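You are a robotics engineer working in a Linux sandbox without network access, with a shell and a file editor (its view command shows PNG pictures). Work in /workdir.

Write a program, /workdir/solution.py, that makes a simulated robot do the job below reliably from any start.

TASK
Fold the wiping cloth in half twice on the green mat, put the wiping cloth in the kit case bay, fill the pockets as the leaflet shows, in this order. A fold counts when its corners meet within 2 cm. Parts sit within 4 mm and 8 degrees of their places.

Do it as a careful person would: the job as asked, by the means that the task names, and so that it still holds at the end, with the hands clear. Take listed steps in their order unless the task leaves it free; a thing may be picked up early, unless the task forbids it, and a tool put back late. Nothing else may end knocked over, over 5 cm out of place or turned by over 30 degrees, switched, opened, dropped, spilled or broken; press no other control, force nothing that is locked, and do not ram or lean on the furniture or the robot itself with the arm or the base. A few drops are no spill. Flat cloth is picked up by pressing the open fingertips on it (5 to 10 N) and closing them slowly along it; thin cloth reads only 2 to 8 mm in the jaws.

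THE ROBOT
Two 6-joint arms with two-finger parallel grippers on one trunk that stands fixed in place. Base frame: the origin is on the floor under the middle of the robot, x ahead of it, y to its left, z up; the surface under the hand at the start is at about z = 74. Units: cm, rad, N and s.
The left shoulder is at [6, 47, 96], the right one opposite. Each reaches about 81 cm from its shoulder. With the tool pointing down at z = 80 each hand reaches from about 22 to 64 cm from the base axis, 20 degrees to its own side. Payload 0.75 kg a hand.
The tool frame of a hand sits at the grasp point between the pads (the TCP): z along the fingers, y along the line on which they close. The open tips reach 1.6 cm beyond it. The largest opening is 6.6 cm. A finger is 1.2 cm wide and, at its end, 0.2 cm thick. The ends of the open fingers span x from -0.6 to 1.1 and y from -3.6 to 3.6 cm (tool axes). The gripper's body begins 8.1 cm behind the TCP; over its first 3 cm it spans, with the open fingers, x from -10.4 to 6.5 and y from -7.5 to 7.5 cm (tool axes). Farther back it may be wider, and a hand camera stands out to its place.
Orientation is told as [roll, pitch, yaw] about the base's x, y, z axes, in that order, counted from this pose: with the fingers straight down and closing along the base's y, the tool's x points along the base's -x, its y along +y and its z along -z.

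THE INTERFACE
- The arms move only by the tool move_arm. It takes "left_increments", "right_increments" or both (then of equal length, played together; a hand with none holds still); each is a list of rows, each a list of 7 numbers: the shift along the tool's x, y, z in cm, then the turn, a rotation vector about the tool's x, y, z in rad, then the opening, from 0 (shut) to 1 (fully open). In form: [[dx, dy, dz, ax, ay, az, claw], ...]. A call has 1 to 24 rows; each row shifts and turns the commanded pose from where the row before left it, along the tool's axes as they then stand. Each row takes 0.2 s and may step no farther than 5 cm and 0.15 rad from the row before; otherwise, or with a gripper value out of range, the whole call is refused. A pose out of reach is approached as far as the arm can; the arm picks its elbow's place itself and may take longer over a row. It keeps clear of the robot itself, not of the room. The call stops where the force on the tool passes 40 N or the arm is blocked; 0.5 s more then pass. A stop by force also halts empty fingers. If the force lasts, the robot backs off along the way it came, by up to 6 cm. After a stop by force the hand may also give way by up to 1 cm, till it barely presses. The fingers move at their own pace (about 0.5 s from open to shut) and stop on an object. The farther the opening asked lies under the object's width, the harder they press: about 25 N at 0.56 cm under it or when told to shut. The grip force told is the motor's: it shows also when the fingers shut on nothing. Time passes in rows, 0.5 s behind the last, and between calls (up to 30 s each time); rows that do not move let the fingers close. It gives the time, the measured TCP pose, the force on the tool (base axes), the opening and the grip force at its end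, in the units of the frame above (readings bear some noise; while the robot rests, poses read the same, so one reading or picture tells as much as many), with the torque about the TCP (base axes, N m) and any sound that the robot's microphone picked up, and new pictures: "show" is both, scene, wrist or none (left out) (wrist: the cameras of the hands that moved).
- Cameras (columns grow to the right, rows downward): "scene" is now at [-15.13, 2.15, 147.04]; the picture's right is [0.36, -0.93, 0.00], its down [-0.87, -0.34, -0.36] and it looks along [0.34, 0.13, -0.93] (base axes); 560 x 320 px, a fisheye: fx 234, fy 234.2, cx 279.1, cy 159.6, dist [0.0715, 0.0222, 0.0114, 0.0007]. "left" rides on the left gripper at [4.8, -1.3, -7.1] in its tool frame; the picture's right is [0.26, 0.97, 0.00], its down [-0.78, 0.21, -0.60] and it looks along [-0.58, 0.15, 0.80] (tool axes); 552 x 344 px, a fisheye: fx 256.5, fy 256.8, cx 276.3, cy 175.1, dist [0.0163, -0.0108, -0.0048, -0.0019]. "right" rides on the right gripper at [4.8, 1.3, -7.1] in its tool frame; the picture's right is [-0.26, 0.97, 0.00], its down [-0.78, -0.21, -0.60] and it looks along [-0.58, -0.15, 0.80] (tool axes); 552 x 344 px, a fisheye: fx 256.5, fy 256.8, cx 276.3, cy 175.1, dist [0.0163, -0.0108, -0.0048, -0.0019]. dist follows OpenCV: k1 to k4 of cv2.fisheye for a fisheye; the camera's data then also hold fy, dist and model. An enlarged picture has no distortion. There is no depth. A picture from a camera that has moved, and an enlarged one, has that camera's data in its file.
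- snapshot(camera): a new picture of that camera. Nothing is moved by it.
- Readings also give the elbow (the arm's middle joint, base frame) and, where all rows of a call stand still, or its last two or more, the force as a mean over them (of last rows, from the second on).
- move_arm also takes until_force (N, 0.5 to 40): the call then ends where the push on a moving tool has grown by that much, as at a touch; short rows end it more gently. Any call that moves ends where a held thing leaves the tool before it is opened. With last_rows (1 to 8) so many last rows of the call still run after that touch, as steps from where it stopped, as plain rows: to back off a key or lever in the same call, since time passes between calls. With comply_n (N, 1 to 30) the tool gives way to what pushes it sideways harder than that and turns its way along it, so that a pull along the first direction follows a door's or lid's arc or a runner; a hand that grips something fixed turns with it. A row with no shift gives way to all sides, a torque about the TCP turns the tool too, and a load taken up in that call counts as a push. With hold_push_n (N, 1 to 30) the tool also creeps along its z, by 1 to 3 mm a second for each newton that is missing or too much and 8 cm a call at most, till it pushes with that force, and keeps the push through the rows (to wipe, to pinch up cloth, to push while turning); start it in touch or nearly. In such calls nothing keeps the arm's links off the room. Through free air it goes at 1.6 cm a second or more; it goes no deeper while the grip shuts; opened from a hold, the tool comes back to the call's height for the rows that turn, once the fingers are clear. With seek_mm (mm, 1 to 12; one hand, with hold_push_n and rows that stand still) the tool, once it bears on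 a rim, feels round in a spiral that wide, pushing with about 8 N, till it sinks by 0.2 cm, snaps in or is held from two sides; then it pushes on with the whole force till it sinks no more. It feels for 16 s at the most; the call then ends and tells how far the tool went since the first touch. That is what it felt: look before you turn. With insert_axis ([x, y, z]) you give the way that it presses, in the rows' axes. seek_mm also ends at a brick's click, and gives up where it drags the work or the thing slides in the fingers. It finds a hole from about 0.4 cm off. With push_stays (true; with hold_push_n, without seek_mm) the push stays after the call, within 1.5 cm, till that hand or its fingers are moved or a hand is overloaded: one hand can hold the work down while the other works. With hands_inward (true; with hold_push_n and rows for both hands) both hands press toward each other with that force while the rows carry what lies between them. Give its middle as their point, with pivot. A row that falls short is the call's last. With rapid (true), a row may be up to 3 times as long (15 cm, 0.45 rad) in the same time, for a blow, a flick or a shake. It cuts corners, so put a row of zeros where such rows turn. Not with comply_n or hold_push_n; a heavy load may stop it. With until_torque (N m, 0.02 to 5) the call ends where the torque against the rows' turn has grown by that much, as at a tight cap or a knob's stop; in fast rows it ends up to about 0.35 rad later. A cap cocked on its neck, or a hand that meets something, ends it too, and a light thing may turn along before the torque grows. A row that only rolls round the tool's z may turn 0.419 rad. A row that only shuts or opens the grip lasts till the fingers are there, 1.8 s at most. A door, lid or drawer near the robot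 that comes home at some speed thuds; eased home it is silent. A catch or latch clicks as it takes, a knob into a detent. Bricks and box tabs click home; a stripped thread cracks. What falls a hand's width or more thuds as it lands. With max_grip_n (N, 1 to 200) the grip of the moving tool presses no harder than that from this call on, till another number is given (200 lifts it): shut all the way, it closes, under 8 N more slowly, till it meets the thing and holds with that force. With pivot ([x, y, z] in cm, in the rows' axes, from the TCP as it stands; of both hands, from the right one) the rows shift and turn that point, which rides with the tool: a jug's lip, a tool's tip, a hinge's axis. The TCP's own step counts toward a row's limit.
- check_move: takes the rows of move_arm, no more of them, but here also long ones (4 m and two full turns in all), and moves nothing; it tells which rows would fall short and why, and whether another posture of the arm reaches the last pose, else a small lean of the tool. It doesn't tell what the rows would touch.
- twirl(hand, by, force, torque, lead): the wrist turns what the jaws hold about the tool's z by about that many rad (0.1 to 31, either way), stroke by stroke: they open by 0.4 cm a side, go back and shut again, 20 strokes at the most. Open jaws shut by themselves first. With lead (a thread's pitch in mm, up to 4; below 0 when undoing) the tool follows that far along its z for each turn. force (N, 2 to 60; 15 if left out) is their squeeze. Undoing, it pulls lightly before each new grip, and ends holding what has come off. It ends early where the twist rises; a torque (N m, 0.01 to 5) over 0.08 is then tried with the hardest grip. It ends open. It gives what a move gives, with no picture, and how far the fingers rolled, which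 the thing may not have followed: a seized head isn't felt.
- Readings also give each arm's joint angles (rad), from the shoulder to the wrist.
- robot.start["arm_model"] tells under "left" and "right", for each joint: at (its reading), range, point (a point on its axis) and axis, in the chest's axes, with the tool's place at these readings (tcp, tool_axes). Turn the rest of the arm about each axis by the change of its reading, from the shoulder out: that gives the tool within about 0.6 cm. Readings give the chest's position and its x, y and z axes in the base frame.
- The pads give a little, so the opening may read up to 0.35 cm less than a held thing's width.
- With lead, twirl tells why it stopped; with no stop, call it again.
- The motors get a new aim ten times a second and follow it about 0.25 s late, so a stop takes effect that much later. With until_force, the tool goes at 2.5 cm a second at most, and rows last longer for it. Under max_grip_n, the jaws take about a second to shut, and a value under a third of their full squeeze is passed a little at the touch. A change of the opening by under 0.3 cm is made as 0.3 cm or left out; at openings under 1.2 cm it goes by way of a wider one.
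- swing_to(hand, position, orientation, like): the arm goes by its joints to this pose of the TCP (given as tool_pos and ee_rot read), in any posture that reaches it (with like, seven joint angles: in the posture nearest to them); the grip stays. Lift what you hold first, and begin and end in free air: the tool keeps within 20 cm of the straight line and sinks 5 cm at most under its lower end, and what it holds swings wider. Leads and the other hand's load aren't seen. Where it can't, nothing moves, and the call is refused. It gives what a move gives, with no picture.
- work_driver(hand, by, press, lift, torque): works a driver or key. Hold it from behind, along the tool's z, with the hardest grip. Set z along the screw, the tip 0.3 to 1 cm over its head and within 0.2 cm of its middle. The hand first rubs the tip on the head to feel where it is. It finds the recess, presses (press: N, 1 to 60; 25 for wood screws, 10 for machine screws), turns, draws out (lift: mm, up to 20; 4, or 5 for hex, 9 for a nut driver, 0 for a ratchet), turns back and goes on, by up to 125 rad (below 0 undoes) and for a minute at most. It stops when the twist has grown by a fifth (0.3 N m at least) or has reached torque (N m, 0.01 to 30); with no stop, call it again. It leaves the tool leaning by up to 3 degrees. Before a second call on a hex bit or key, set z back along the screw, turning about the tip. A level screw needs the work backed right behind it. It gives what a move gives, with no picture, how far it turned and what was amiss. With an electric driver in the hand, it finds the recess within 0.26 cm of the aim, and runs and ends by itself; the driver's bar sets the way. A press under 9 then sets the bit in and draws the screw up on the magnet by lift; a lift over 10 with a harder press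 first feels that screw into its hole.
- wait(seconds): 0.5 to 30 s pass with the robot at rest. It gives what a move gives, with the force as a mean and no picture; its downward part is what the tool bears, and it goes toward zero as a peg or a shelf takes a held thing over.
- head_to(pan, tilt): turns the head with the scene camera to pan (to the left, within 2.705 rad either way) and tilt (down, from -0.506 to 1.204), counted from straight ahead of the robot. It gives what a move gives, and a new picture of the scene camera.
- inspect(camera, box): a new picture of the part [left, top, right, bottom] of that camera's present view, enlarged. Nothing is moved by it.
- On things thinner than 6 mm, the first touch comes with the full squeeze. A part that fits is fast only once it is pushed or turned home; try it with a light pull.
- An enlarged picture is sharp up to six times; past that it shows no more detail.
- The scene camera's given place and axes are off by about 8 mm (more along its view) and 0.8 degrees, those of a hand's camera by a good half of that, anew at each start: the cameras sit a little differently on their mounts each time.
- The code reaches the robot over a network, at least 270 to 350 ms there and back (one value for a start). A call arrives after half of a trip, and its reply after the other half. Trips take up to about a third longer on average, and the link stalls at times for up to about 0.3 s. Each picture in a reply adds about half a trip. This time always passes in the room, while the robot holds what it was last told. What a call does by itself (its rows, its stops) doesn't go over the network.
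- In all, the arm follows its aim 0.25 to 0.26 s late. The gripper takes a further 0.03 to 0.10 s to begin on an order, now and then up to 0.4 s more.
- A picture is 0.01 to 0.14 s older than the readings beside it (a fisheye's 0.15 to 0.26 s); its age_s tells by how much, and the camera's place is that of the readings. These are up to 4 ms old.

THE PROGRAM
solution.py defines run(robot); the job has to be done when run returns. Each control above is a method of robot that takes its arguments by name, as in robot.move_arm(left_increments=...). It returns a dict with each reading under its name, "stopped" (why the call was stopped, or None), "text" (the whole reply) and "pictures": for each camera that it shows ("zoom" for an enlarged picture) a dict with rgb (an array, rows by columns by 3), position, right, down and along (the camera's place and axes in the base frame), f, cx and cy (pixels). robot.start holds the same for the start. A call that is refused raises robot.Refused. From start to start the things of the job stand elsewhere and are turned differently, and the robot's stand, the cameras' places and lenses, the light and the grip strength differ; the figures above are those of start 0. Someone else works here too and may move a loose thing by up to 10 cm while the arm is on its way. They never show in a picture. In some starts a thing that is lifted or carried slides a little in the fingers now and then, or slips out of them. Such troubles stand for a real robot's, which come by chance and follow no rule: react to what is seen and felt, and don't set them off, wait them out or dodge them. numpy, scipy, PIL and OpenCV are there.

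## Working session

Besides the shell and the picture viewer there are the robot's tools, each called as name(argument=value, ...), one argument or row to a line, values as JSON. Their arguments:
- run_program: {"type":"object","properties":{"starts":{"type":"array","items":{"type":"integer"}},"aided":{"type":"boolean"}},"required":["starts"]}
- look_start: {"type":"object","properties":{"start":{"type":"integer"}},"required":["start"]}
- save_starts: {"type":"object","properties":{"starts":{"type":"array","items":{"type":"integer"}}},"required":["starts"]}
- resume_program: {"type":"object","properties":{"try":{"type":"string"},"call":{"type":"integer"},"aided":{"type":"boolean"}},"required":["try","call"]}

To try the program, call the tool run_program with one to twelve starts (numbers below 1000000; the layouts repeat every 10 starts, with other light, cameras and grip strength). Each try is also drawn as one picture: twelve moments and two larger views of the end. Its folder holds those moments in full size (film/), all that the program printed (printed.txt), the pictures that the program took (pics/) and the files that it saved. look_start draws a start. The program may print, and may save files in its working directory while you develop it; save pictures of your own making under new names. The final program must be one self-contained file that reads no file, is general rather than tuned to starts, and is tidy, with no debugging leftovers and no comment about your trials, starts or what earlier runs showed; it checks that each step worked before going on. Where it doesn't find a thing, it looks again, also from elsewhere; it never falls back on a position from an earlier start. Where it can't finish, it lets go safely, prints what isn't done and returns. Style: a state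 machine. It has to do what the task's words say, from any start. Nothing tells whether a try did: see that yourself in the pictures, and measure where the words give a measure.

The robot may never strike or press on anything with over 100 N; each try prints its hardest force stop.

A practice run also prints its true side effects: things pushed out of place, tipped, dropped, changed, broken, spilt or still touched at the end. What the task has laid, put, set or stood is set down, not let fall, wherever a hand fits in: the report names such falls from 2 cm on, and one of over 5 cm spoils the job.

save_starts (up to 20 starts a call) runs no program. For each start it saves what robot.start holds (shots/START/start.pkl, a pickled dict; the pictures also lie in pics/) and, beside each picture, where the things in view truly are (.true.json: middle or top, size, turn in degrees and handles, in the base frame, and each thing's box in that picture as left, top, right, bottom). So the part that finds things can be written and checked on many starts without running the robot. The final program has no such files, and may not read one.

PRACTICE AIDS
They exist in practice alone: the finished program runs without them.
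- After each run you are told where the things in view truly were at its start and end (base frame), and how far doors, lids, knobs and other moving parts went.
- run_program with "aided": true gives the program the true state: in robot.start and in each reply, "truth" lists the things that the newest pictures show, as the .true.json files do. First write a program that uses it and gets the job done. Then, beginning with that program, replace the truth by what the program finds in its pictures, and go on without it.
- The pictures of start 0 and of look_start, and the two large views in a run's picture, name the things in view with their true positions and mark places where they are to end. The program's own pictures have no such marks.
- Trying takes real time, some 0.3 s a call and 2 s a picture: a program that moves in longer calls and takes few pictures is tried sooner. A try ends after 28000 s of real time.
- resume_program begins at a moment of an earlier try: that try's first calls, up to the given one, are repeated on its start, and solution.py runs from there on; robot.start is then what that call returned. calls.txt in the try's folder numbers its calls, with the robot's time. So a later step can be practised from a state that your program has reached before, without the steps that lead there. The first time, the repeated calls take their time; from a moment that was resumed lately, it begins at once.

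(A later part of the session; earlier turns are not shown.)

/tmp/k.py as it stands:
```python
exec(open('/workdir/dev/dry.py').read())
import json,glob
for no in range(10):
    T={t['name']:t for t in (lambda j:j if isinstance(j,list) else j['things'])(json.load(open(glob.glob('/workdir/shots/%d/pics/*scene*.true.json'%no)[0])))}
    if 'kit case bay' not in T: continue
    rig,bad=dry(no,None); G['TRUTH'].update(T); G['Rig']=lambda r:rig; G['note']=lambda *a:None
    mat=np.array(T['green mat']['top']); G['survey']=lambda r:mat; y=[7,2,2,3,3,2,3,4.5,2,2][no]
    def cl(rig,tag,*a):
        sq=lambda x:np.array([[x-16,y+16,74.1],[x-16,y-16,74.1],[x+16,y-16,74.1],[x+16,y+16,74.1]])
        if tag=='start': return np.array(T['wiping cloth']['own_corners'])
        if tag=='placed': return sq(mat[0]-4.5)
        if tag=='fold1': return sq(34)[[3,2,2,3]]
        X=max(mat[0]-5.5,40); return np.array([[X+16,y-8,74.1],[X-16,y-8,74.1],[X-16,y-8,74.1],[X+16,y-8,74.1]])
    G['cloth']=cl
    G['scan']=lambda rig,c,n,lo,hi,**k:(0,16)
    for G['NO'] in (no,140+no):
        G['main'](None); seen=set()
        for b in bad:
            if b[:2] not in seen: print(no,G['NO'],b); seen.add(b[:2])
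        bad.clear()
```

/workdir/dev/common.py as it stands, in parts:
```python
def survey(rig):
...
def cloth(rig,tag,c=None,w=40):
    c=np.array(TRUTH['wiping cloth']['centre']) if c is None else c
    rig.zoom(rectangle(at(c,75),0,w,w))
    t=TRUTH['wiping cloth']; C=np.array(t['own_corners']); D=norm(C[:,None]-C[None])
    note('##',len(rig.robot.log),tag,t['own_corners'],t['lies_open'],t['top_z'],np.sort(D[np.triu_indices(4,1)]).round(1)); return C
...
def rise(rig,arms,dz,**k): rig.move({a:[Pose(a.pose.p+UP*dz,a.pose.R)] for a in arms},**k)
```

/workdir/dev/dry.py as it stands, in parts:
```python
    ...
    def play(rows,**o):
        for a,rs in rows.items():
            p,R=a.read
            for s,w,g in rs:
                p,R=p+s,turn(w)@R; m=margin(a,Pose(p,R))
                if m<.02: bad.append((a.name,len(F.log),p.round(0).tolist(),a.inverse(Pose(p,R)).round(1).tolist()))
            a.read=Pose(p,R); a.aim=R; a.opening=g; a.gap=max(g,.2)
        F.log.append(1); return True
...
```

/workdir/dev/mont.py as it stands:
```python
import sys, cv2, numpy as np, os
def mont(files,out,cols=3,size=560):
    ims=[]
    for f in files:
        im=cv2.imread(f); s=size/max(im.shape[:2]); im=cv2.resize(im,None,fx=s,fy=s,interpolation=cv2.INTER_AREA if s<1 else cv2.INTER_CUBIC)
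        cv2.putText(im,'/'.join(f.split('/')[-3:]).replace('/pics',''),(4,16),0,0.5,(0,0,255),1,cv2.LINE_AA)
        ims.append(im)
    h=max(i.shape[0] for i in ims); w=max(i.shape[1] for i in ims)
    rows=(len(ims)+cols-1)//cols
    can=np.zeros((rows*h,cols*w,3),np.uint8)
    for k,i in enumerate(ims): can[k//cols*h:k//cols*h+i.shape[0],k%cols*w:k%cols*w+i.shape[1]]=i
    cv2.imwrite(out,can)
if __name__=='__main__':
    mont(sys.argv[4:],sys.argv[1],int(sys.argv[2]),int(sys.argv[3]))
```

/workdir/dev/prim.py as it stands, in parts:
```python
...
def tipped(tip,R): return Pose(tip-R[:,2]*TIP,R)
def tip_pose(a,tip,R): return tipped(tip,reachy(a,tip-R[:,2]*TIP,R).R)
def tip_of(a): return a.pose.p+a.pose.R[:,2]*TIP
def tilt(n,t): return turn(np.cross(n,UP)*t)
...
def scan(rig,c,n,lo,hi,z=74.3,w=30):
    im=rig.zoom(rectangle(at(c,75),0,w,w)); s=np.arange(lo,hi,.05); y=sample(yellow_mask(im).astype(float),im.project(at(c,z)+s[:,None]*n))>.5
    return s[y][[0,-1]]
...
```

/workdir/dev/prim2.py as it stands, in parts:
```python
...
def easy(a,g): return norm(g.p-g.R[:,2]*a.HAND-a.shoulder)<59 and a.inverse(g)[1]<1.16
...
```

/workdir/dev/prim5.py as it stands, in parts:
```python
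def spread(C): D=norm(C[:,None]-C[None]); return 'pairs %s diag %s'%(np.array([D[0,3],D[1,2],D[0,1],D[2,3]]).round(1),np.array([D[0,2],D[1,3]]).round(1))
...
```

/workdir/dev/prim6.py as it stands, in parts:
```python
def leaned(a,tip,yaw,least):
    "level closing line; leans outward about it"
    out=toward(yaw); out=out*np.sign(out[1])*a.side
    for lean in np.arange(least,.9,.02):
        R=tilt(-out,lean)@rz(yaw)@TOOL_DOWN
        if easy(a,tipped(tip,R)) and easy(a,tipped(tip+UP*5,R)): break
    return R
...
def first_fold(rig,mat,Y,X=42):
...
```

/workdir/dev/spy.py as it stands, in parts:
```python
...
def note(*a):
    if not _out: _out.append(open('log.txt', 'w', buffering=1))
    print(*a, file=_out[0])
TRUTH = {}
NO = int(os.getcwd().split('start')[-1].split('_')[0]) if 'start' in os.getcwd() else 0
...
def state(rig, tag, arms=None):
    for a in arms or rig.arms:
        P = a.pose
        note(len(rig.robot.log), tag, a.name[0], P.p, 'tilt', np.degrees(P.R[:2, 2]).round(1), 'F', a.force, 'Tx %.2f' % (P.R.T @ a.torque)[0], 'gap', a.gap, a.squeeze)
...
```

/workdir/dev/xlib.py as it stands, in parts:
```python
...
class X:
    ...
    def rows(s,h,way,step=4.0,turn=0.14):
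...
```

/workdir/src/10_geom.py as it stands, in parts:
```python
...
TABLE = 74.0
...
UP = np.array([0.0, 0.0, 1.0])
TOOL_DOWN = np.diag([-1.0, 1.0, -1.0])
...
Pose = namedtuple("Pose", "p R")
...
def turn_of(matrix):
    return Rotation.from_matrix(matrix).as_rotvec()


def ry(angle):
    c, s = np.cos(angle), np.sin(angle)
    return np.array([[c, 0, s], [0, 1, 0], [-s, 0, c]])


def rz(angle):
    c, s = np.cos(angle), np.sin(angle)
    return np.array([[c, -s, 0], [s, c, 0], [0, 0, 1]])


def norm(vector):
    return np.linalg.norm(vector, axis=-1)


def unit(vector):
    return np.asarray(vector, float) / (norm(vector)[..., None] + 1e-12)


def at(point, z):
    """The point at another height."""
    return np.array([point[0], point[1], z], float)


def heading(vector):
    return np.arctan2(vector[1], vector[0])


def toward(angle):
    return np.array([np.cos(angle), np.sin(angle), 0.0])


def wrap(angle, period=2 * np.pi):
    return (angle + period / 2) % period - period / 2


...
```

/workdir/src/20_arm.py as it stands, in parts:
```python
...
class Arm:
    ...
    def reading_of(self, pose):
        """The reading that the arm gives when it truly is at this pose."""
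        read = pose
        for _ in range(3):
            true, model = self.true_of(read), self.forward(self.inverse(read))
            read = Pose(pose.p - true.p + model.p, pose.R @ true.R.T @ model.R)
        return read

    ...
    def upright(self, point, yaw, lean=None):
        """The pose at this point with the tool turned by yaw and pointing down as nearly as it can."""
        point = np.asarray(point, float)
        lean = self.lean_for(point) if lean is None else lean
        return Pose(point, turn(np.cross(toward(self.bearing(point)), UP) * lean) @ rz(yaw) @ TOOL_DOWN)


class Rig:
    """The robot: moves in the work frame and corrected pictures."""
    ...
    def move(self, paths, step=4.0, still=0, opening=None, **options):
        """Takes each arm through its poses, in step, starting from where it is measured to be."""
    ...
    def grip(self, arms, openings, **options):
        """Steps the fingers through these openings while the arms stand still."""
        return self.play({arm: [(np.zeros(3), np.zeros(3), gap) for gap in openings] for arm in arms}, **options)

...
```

View /workdir/start0/pics/000_scene.png

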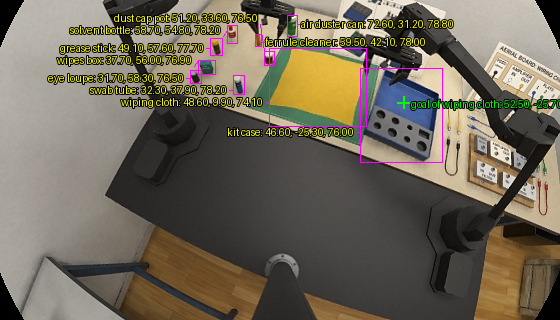

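View /workdir/view/m.png

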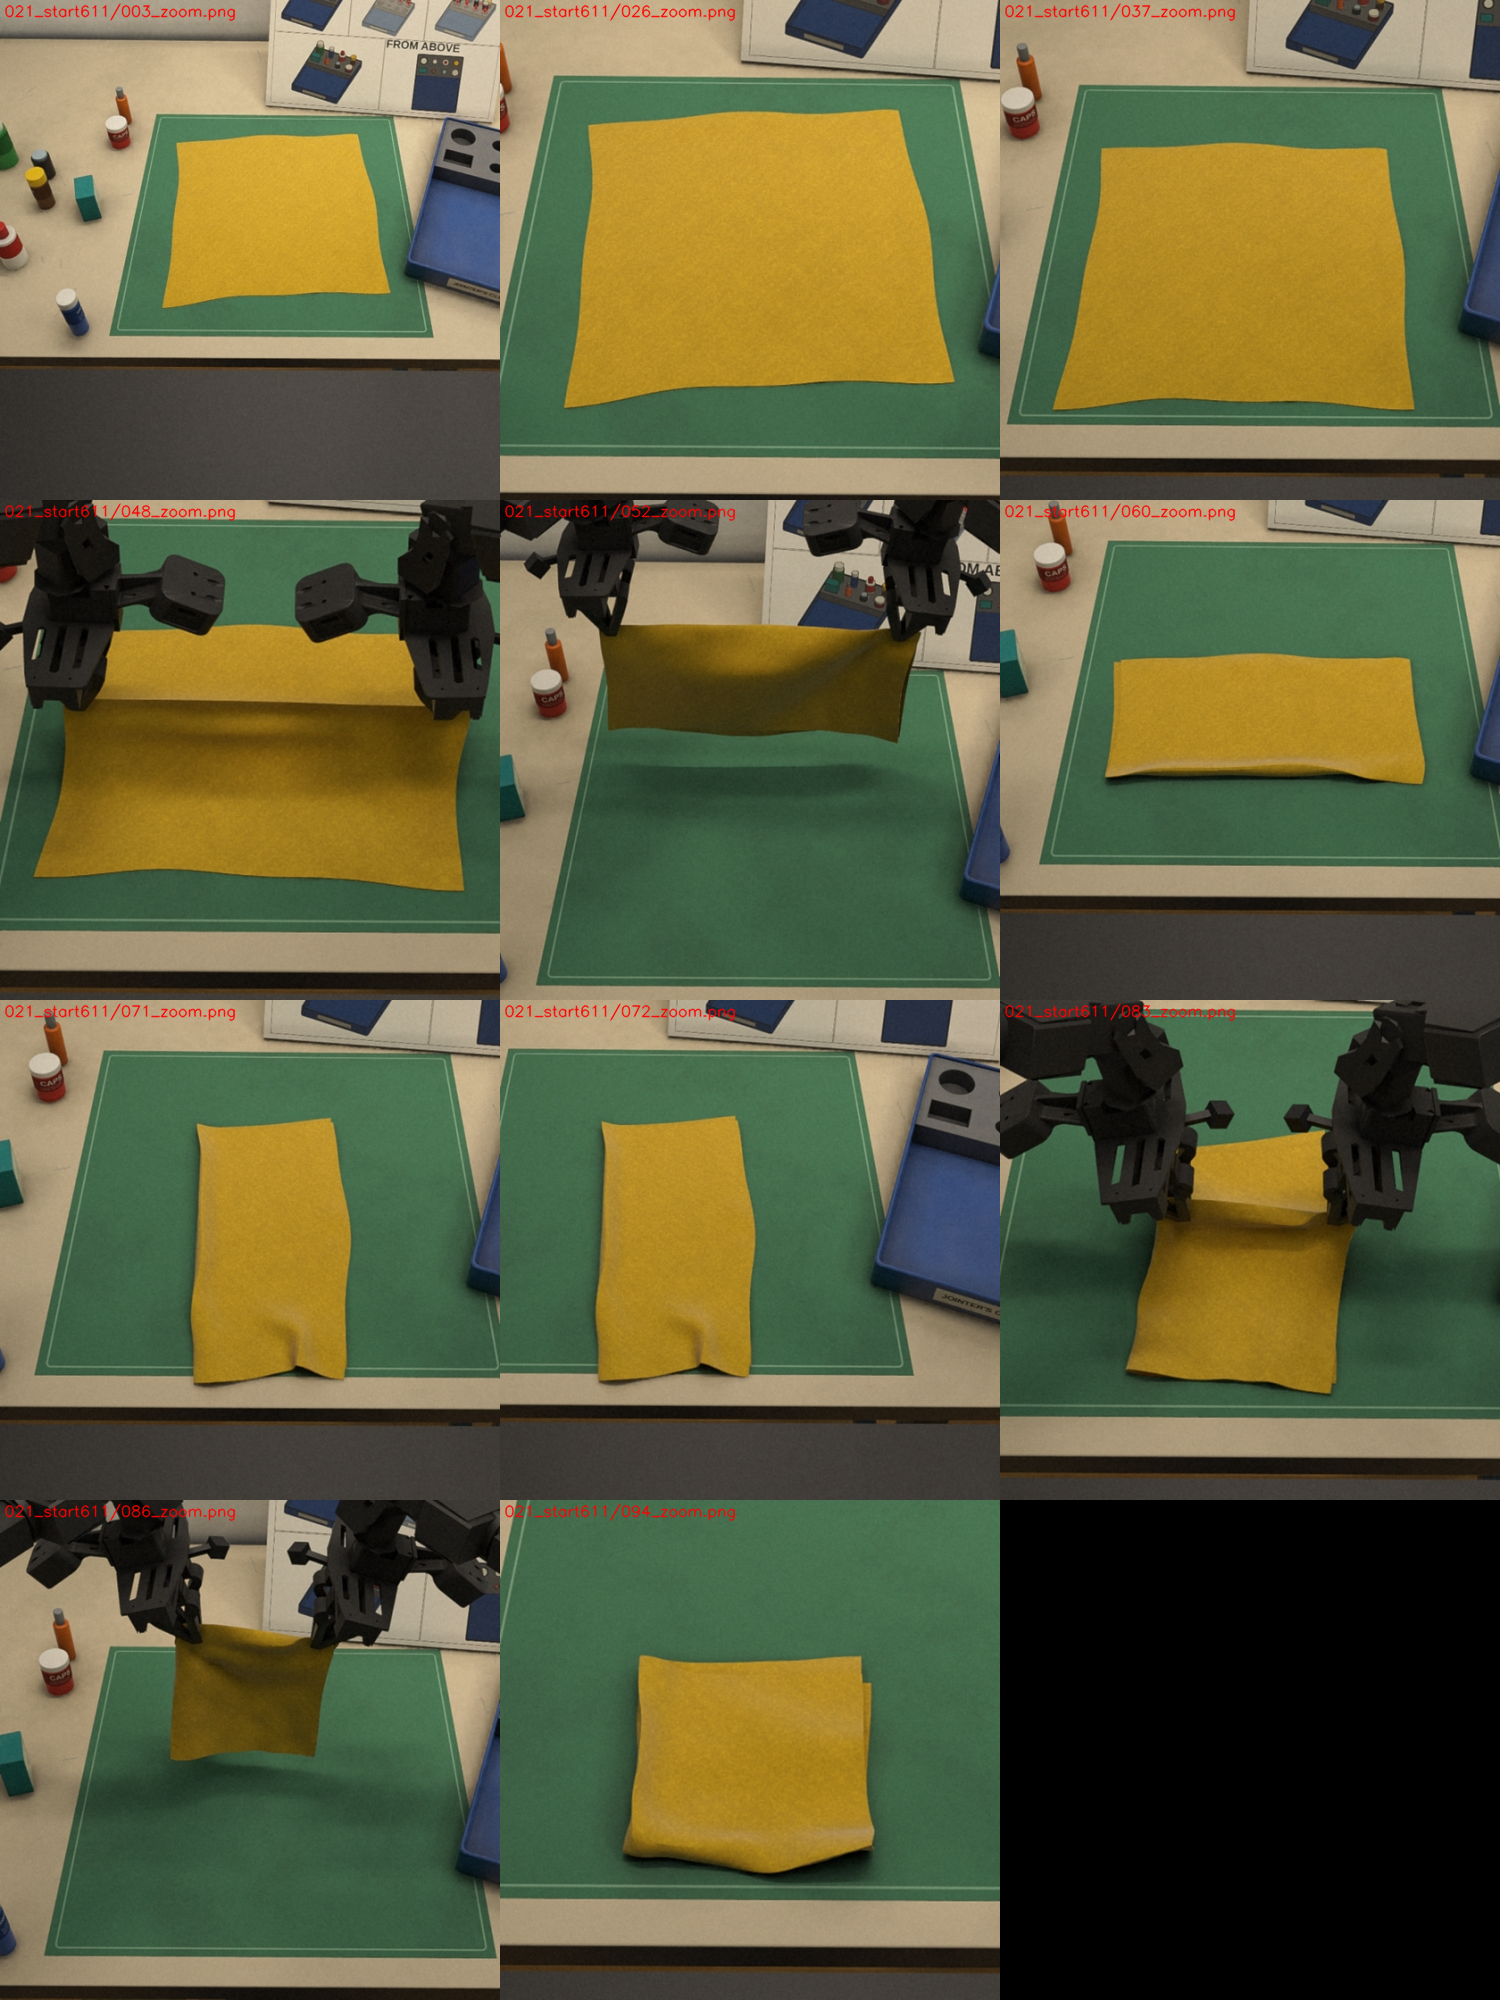

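```bash
cd /workdir; grep -E "tent|turned|lift2|hang2|fold2" runs/021_start653/log.txt runs/021_start672/log.txt | cut -c1-220; python3 dev/mont.py view/m.png 4 400 $(ls runs/021_start653/pics/*zoom.png | tail -4) $(ls runs/021_start672/pics/*zoom.png | tail -4)
```

```text
runs/021_start653/log.txt:## 48 turned [[56.1, -5.2, 74.1], [28.4, -4.7, 74.2], [24.5, -5.8, 74.3], [53.9, -5.5, 74.2]] 0.51 76.9 [ 2.2  4.1 25.5 27.7 29.4 31.6]
runs/021_start653/log.txt:## 57 tent [[55.3, -2.4, 74.1], [27.1, -3.3, 74.1], [23.6, -3.3, 74.1], [53.1, -3.1, 74.2]] 0.45 77.0 [ 2.3  3.5 26.  28.2 29.5 31.7]
runs/021_start653/log.txt:## 64 lift2 [[50.3, -4.6, 74.1], [29.1, -4.4, 74.1], [25.8, -5.0, 74.1], [46.8, -5.2, 74.1]] 0.38 82.0 [ 3.4  3.6 17.7 21.  21.2 24.5]
runs/021_start653/log.txt:## 67 hang2 [[51.5, -4.5, 82.1], [50.1, -4.2, 80.7], [49.3, -3.8, 78.1], [53.0, -4.1, 86.4]] 0.1 96.6 [2.  2.7 4.6 4.6 6.4 9.1]
runs/021_start653/log.txt:## 73 fold2 [[44.0, -3.7, 74.5], [45.2, -1.9, 75.4], [45.9, -2.6, 74.1], [40.5, -4.4, 74.4]] 0.29 77.5 [1.6 2.2 2.3 3.6 5.4 5.7]
runs/021_start672/log.txt:## 56 turned [[59.1, -6.3, 74.1], [28.1, -7.7, 74.1], [27.2, -7.6, 74.4], [58.8, -6.5, 74.2]] 0.51 75.6 [ 0.4  1.  30.7 31.  31.6 31.9]
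runs/021_start672/log.txt:## 65 tent [[59.4, -2.2, 74.1], [28.6, -5.1, 74.1], [28.0, -4.9, 74.3], [58.8, -2.5, 74.3]] 0.45 76.7 [ 0.7  0.7 30.3 30.9 30.9 31.5]
runs/021_start672/log.txt:## 72 lift2 [[54.3, -4.9, 74.1], [30.4, -6.0, 74.1], [30.0, -6.1, 74.2], [53.0, -5.4, 74.2]] 0.37 81.4 [ 0.4  1.4 22.6 23.  23.9 24.3]
runs/021_start672/log.txt:## 75 hang2 [[51.3, -2.6, 79.2], [48.6, -3.9, 81.8], [48.5, -4.9, 81.2], [51.4, -2.6, 81.1]] 0.1 96.4 [1.2 1.9 3.2 3.7 4.  4.1]
runs/021_start672/log.txt:## 81 fold2 [[45.7, -3.9, 74.1], [39.8, -4.3, 74.3], [40.0, -4.9, 74.1], [44.2, -4.0, 74.3]] 0.26 78.7 [0.7 1.5 4.3 4.4 5.8 5.9]
```

View /workdir/view/m.png

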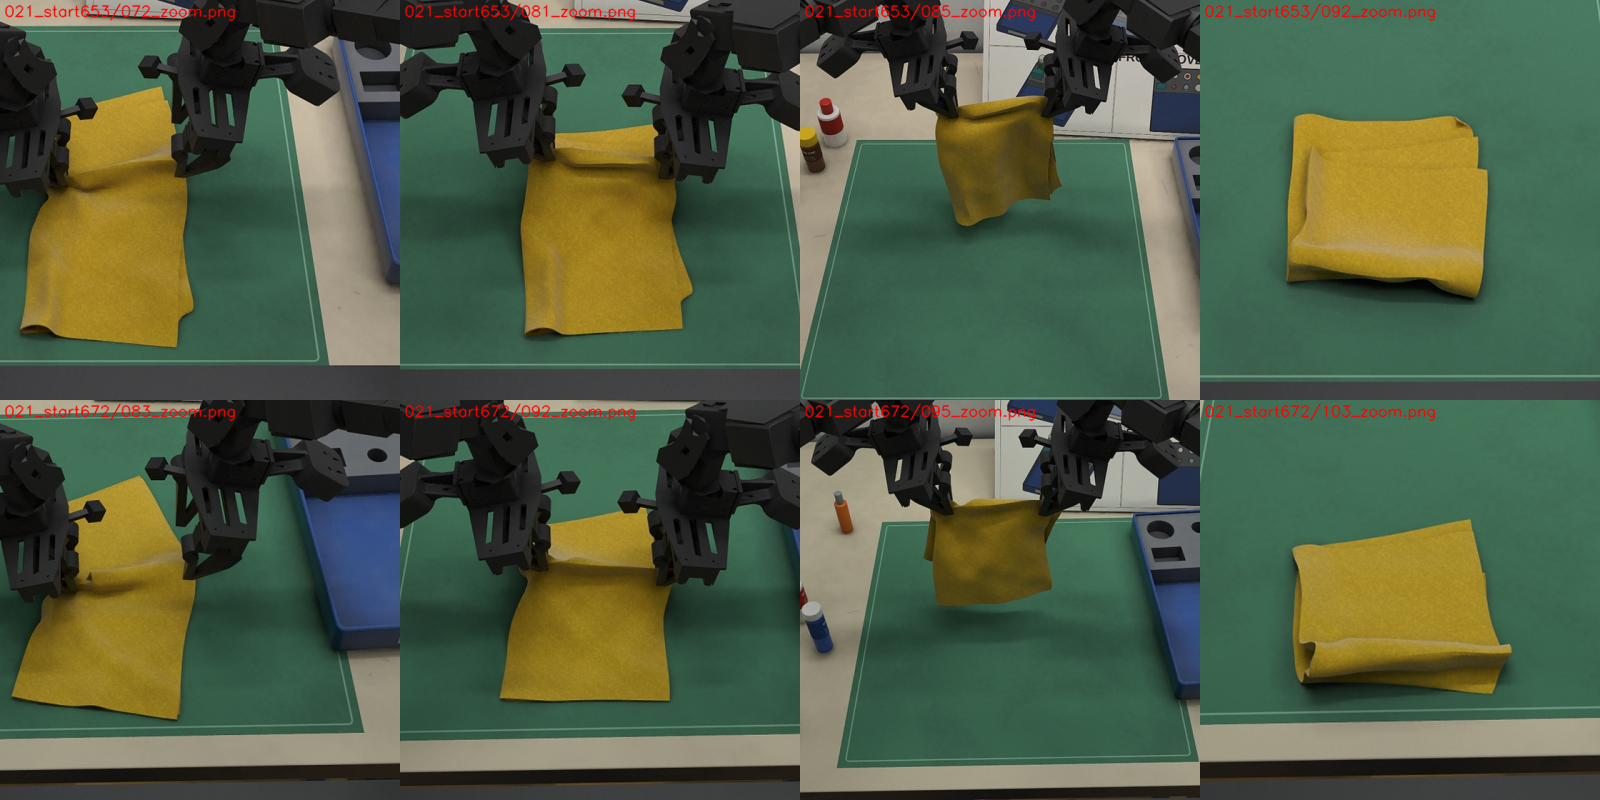

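```bash
cd /workdir; cat > dev/prim7.py <<'E'
def level(a,tips,yaw,n,t):
    "tool rotation with its closing line along yaw+90deg; leans about that line as far as the reach needs"
    side=np.sign(toward(yaw)@(tips[0]-a.shoulder))
    for lean in np.arange(0,.8,.02):
        R=rz(yaw)@ry(-lean*side)@TOOL_DOWN
        if all(easy(a,tipped(p+UP*h,tilt(n,t)@R)) for p in tips for h in (0,4)): break
    return R
def scoop_plan(a,e,n,yaw,op,thick,least=0.,most=.5,margin=.9):
    "poses and gaps with which the inner finger stays put and the outer one stays on the mat"
    gaps=list(np.linspace(op,1.3,int((op-1.3)/.42)+1)); t=[np.clip(np.arcsin(min(thick/g,.9)),least,most) for g in gaps]
    inner=at(e,TABLE)+n*(op*np.cos(t[0])-margin); R=level(a,[at(e,TABLE),inner],yaw,n,t[0])
    gaps+=[0]; t+=[t[-1]]
    return [tipped(inner-n*g/2*np.cos(k)+UP*((max(g,.5)/2+.2)*np.sin(k)+.5*abs(R[2,0])),tilt(n,k)@R) for g,k in zip(gaps,t)],gaps
def gather_plan(g,op):
    gaps=list(np.linspace(op,1.3,int((op-1.3)/.45)+1))+[0]; return [g]*len(gaps),gaps
def close_along(rig,plans,force):
    n=max(len(p[1]) for p in plans.values()); rows={}
    def go(h,**k): rig.move({a:[Pose(p[0][0].p+UP*h,p[0][0].R)] for a,p in plans.items()},**k)
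    for a,p in plans.items(): a.opening=p[1][0]
    go(5,step=2); go(2.2,still=2); go(1.2,step=.5,still=1); go(.4,step=.4,still=1)
    Z=np.zeros(3); rig.play({a:[(Z,Z,p[1][0])]*10 for a,p in plans.items()},hold_push_n=force); state(rig,'press',plans); note('   off',[(a.pose.p-p[0][0].p).round(2) for a,p in plans.items()])
    for a,(G,gaps) in plans.items():
        Q=[a.reading_of(g) for g in G]
        rows[a]=[(Z,Z,gaps[0])]*(n-len(gaps))+[(h.p-g.p,turn_of(h.R@g.R.T),o) for g,h,o in zip(Q,Q[1:],gaps[1:])]+[(Z,Z,0)]*3
    if not rig.play(rows,hold_push_n=force): rig.grip(plans,[0]*4,hold_push_n=force)
    state(rig,'shut',plans); note('   off',[(a.pose.p-p[0][-1].p).round(2) for a,p in plans.items()])
def slide(rig,P,c,to,dyaw,z,force=4,stretch=.04):
    c,to=at(c,z),at(to,z); k=int(max(abs(dyaw)*12,norm(to-c))/1.2)+2
    way={a:[c+(to-c)*t+rz(dyaw*t)@(at(P[a],z)-c)*(1+stretch*min(1,4*t)) for t in np.linspace(0,1,k+1)] for a in P}; G={}
    for a in P:
        lean=[l for l in np.arange(0,1,.05) if all(easy(a,tipped(p,a.upright(p,0,l).R)) for p in way[a])][0]
        G[a]=[tipped(p,a.upright(p,-1.2*a.side,lean).R) for p in way[a]]
    up=lambda h:{a:[Pose(G[a][0].p+UP*h,G[a][0].R)] for a in P}
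    rig.move(up(8),opening=0); rig.move(up(2),step=2,still=1); rig.move(up(.6),step=.5,still=1)
    rig.grip(P,[0]*6,hold_push_n=force)
    Q={a:[a.reading_of(g) for g in G[a]] for a in P}
    rig.play({a:[(h.p-g.p,turn_of(h.R@g.R.T),0) for g,h in zip(Q[a],Q[a][1:])]+[(np.zeros(3),np.zeros(3),0)] for a in P},hold_push_n=force)
    state(rig,'slid',P); rise(rig,P,9,step=2)
def lay2(rig,T,Rs,deep,d,dyaw,end,tag,lead=.1,over=3,thick=.35):
    m=np.mean(list(T.values()),0); H=16.2
    def pose(p,h,t=1,lean=0,lie=0): return {a:tip_pose(a,at(p+rz(dyaw*t)@(T[a]-m),TABLE+thick+h)-deep[a]*(UP*np.cos(lie)+d*np.sin(lie)),tilt(d,-lean)@rz(dyaw*t)@Rs[a]) for a in T}
    def path(*ps): return {a:[p[a] for p in ps] for a in T}
    rig.move(path(pose(m,8,0)),step=1.5,still=1); state(rig,'LIFT',T); cloth(rig,'lift'+tag,m,36)
    if min(a.gap for a in T)<.1: return None
    s=end-d*(H+over)
    rig.move(path(pose(m,H+3,0)),step=2)
    rig.move(path(*[pose(m+(s-m)*t,H+3,t) for t in np.linspace(0,1,5)]),step=2,still=3)
    C=cloth(rig,'hang'+tag,at(s,82)+[6,0,0],50); note('HANG'+tag,spread(C))
    rig.move(path(pose(s,H+.8),pose(end-d*(H-2),H-2.5,1,lead*.2,.3),pose(end-d*(H/2),H/2,1,lead*.7,.8),pose(end-d*2,3.3,1,lead,1.2),pose(end,1.2,1,lead,1.57)),step=1.2,still=1); state(rig,'laid',T)
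    return True
def release(rig,ways,rel=(1.8,2.8)):
    "ways: arm -> direction in which it leaves the cloth"
    rig.play({a:[(w*g/2,np.zeros(3),o) for g,o in zip(np.diff((0,)+rel),rel)]+[(w*0,np.zeros(3),rel[-1])] for a,w in ways.items()})
    rig.move({a:[Pose(a.pose.p+w*2+UP*1.5,a.pose.R),Pose(a.pose.p+w*3+UP*9,a.pose.R)] for a,w in ways.items()},step=1.2)
def low_drag(rig,d,deep,lead=.3):
    R=rig.right; bay=TRUTH['kit case bay']; B=np.array(bay['top']); k=(B-TRUTH['kit case']['centre'])*[1,1,0]; ax=unit(np.cross(UP,k))
    to=min([ax,-ax,unit(k),-unit(k)],key=lambda x:abs(wrap(heading(x)+1.571))); half=12.2 if abs(to@ax)>.5 else 9.7
    m=tip_of(R); yaw=heading(d)+1.571; dy=wrap(heading(to)-heading(d)); rim=B-to*half; end=B+to*(half-2.6-deep*.5)
    def pose(p,h,dy,lean=lead): return tip_pose(R,at(p,TABLE+h),rz(dy)@tilt(d,-lean)@rz(yaw)@TOOL_DOWN)
    A=rim-to*5; first=np.clip(wrap(heading(A-m)-heading(d)),-1,1) if norm((A-m)[:2])>4 else dy
    rig.move({R:[pose(m+d*.5,3,0,.4)]},step=1,still=1); state(rig,'LIFT',[R]); cloth(rig,'lift3',m-d*5,30)
    rig.move({R:[pose((m+A)/2,4,first,.4),pose(A,5.5,(first+dy)/2,.4),pose(rim-to*1,6.2,dy,.4)]},step=1.2,still=1)
    rig.move({R:[pose(rim+to*7,6,dy,.4)]},step=1.2,still=1); cloth(rig,'half3',rim,36)
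    rig.move({R:[pose(end-to*3,4.5,dy),pose(end,3.5,dy)]},step=1.2,still=1); cloth(rig,'in3',B,36)
    rig.move({R:[pose(end+to*.3,1.6,dy)]},step=1,still=1)
    rig.play({R:[(to*0,np.zeros(3),o) for o in (1.8,2.8,2.8)]})
    rig.move({R:[Pose(R.pose.p+to*.7+UP*3,R.pose.R),Pose(R.pose.p+to*2+UP*10,R.pose.R)]},step=1.2)
    rig.move({R:[R.upright([25,-55,102],0)]}); C=cloth(rig,'bay',B,36); note('MISS3',((C-C.mean(0))@rz(dy))[:,:2].round(1).tolist(),spread(C),TRUTH['wiping cloth']['lies_open'],TRUTH['wiping cloth']['top_z'])
E
cat > dev/e19.py <<'E'
def main(robot):
    rig=Rig(robot); mat=survey(rig); L,R=rig.arms; v=NO//10%10; Y=[7,2,2,3,3,2,3,4.5,2,2][NO%10]
    kind='ABCF'[v%4]; tv=v//4%2; note('VAR',kind,tv)
    C=first_fold(rig,mat,Y)
    if C is None: return
    x=unit((C[0]+C[3]-C[1]-C[2])*[1,1,0]); y=np.cross(UP,x); c=C.mean(0); lo,hi=scan(rig,c,y,-4,22,z=74.3,w=44); note('edges',lo,hi)
    fr=lambda a,p,op:gather_plan(tipped(at(p,74.35),leaned(a,at(p,74.35),heading(x)+1.571*a.side,.22)),op)
    P={R:fr(R,c+y*(lo+2),5.2),L:fr(L,c+y*(hi-1.8),5.2 if kind=='F' else 4.3)}; deep={R:2.3,L:2.3 if kind=='F' else 1.85}; d=np.array([-1.,0,0]); ways={R:d,L:d}
    if kind in 'ABC': P[R]=scoop_plan(R,c+y*lo,y,heading(x),4.2,.8 if kind=='B' else .45,.15,.5 if kind=='B' else .3); deep[R]=.6; ways[R]=-y
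    if kind=='C': P[L]=scoop_plan(L,c+y*hi,-y,heading(x),4.2,.45,.2,.3); deep[L]=.6; ways[L]=y
    rig.move({a:[a.upright([38,a.side*25,97],0),Pose(at(p[0][0].p+y*a.side*8,90),p[0][0].R)] for a,p in P.items()},opening=4.2)
    close_along(rig,P,12 if kind=='F' else 8)
    T={a:tip_of(a) for a in P}; T={a:T[a]-x*((T[a]-c)@x) for a in P}
    if not lay2(rig,T,{a:P[a][0][-1].R for a in P},deep,d,-heading(x),np.array([max(mat[0]-18,30),Y,0]),'2'): return
    release(rig,ways); rig.move({a:[Pose(at(a.pose.p+[3,10*a.side,0],94),a.pose.R),a.upright([36,30*a.side,98],0),a.upright([34,33*a.side,98],-.8*a.side)] for a in rig.arms})
    C=cloth(rig,'fold2',np.array([38,Y,74]),30); note('MISS2',(C-C.mean(0))[:,:2].round(1).tolist(),spread(C))
    c=C.mean(0)-[7.5,0,0]; y=np.array([0,1.,0]); lo,hi=scan(rig,c,y,-5,22,z=74.3); e=c+y*lo
    P={R:scoop_plan(R,e,y,0,6.0,[.8,1.3][tv],0,.55,1.2)}; g=P[R][0][0]
    rig.move({R:[Pose(at(g.p,88),g.R)]},opening=6)
    close_along(rig,P,10); low_drag(rig,-y,2)
E
dev/build.sh dev/common.py dev/prim.py dev/prim2.py dev/prim3.py dev/prim5.py dev/prim6.py dev/prim7.py dev/e19.py
sed -i 's/for G\[.NO.\] in (no,140+no)/for G["NO"] in (no,10+no,20+no,70+no)/; s/        X=max(mat\[0\]-5.5,40); return/        if tag in ("fold2","bay"): return np.array([[46,y-8,74.1]]*4)\n        X=max(mat[0]-5.5,40); return/' /tmp/k.py; cp /tmp/k.py dev/k.py; python3 /tmp/k.py 2>&1 | tail -30
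```

```text
built
```

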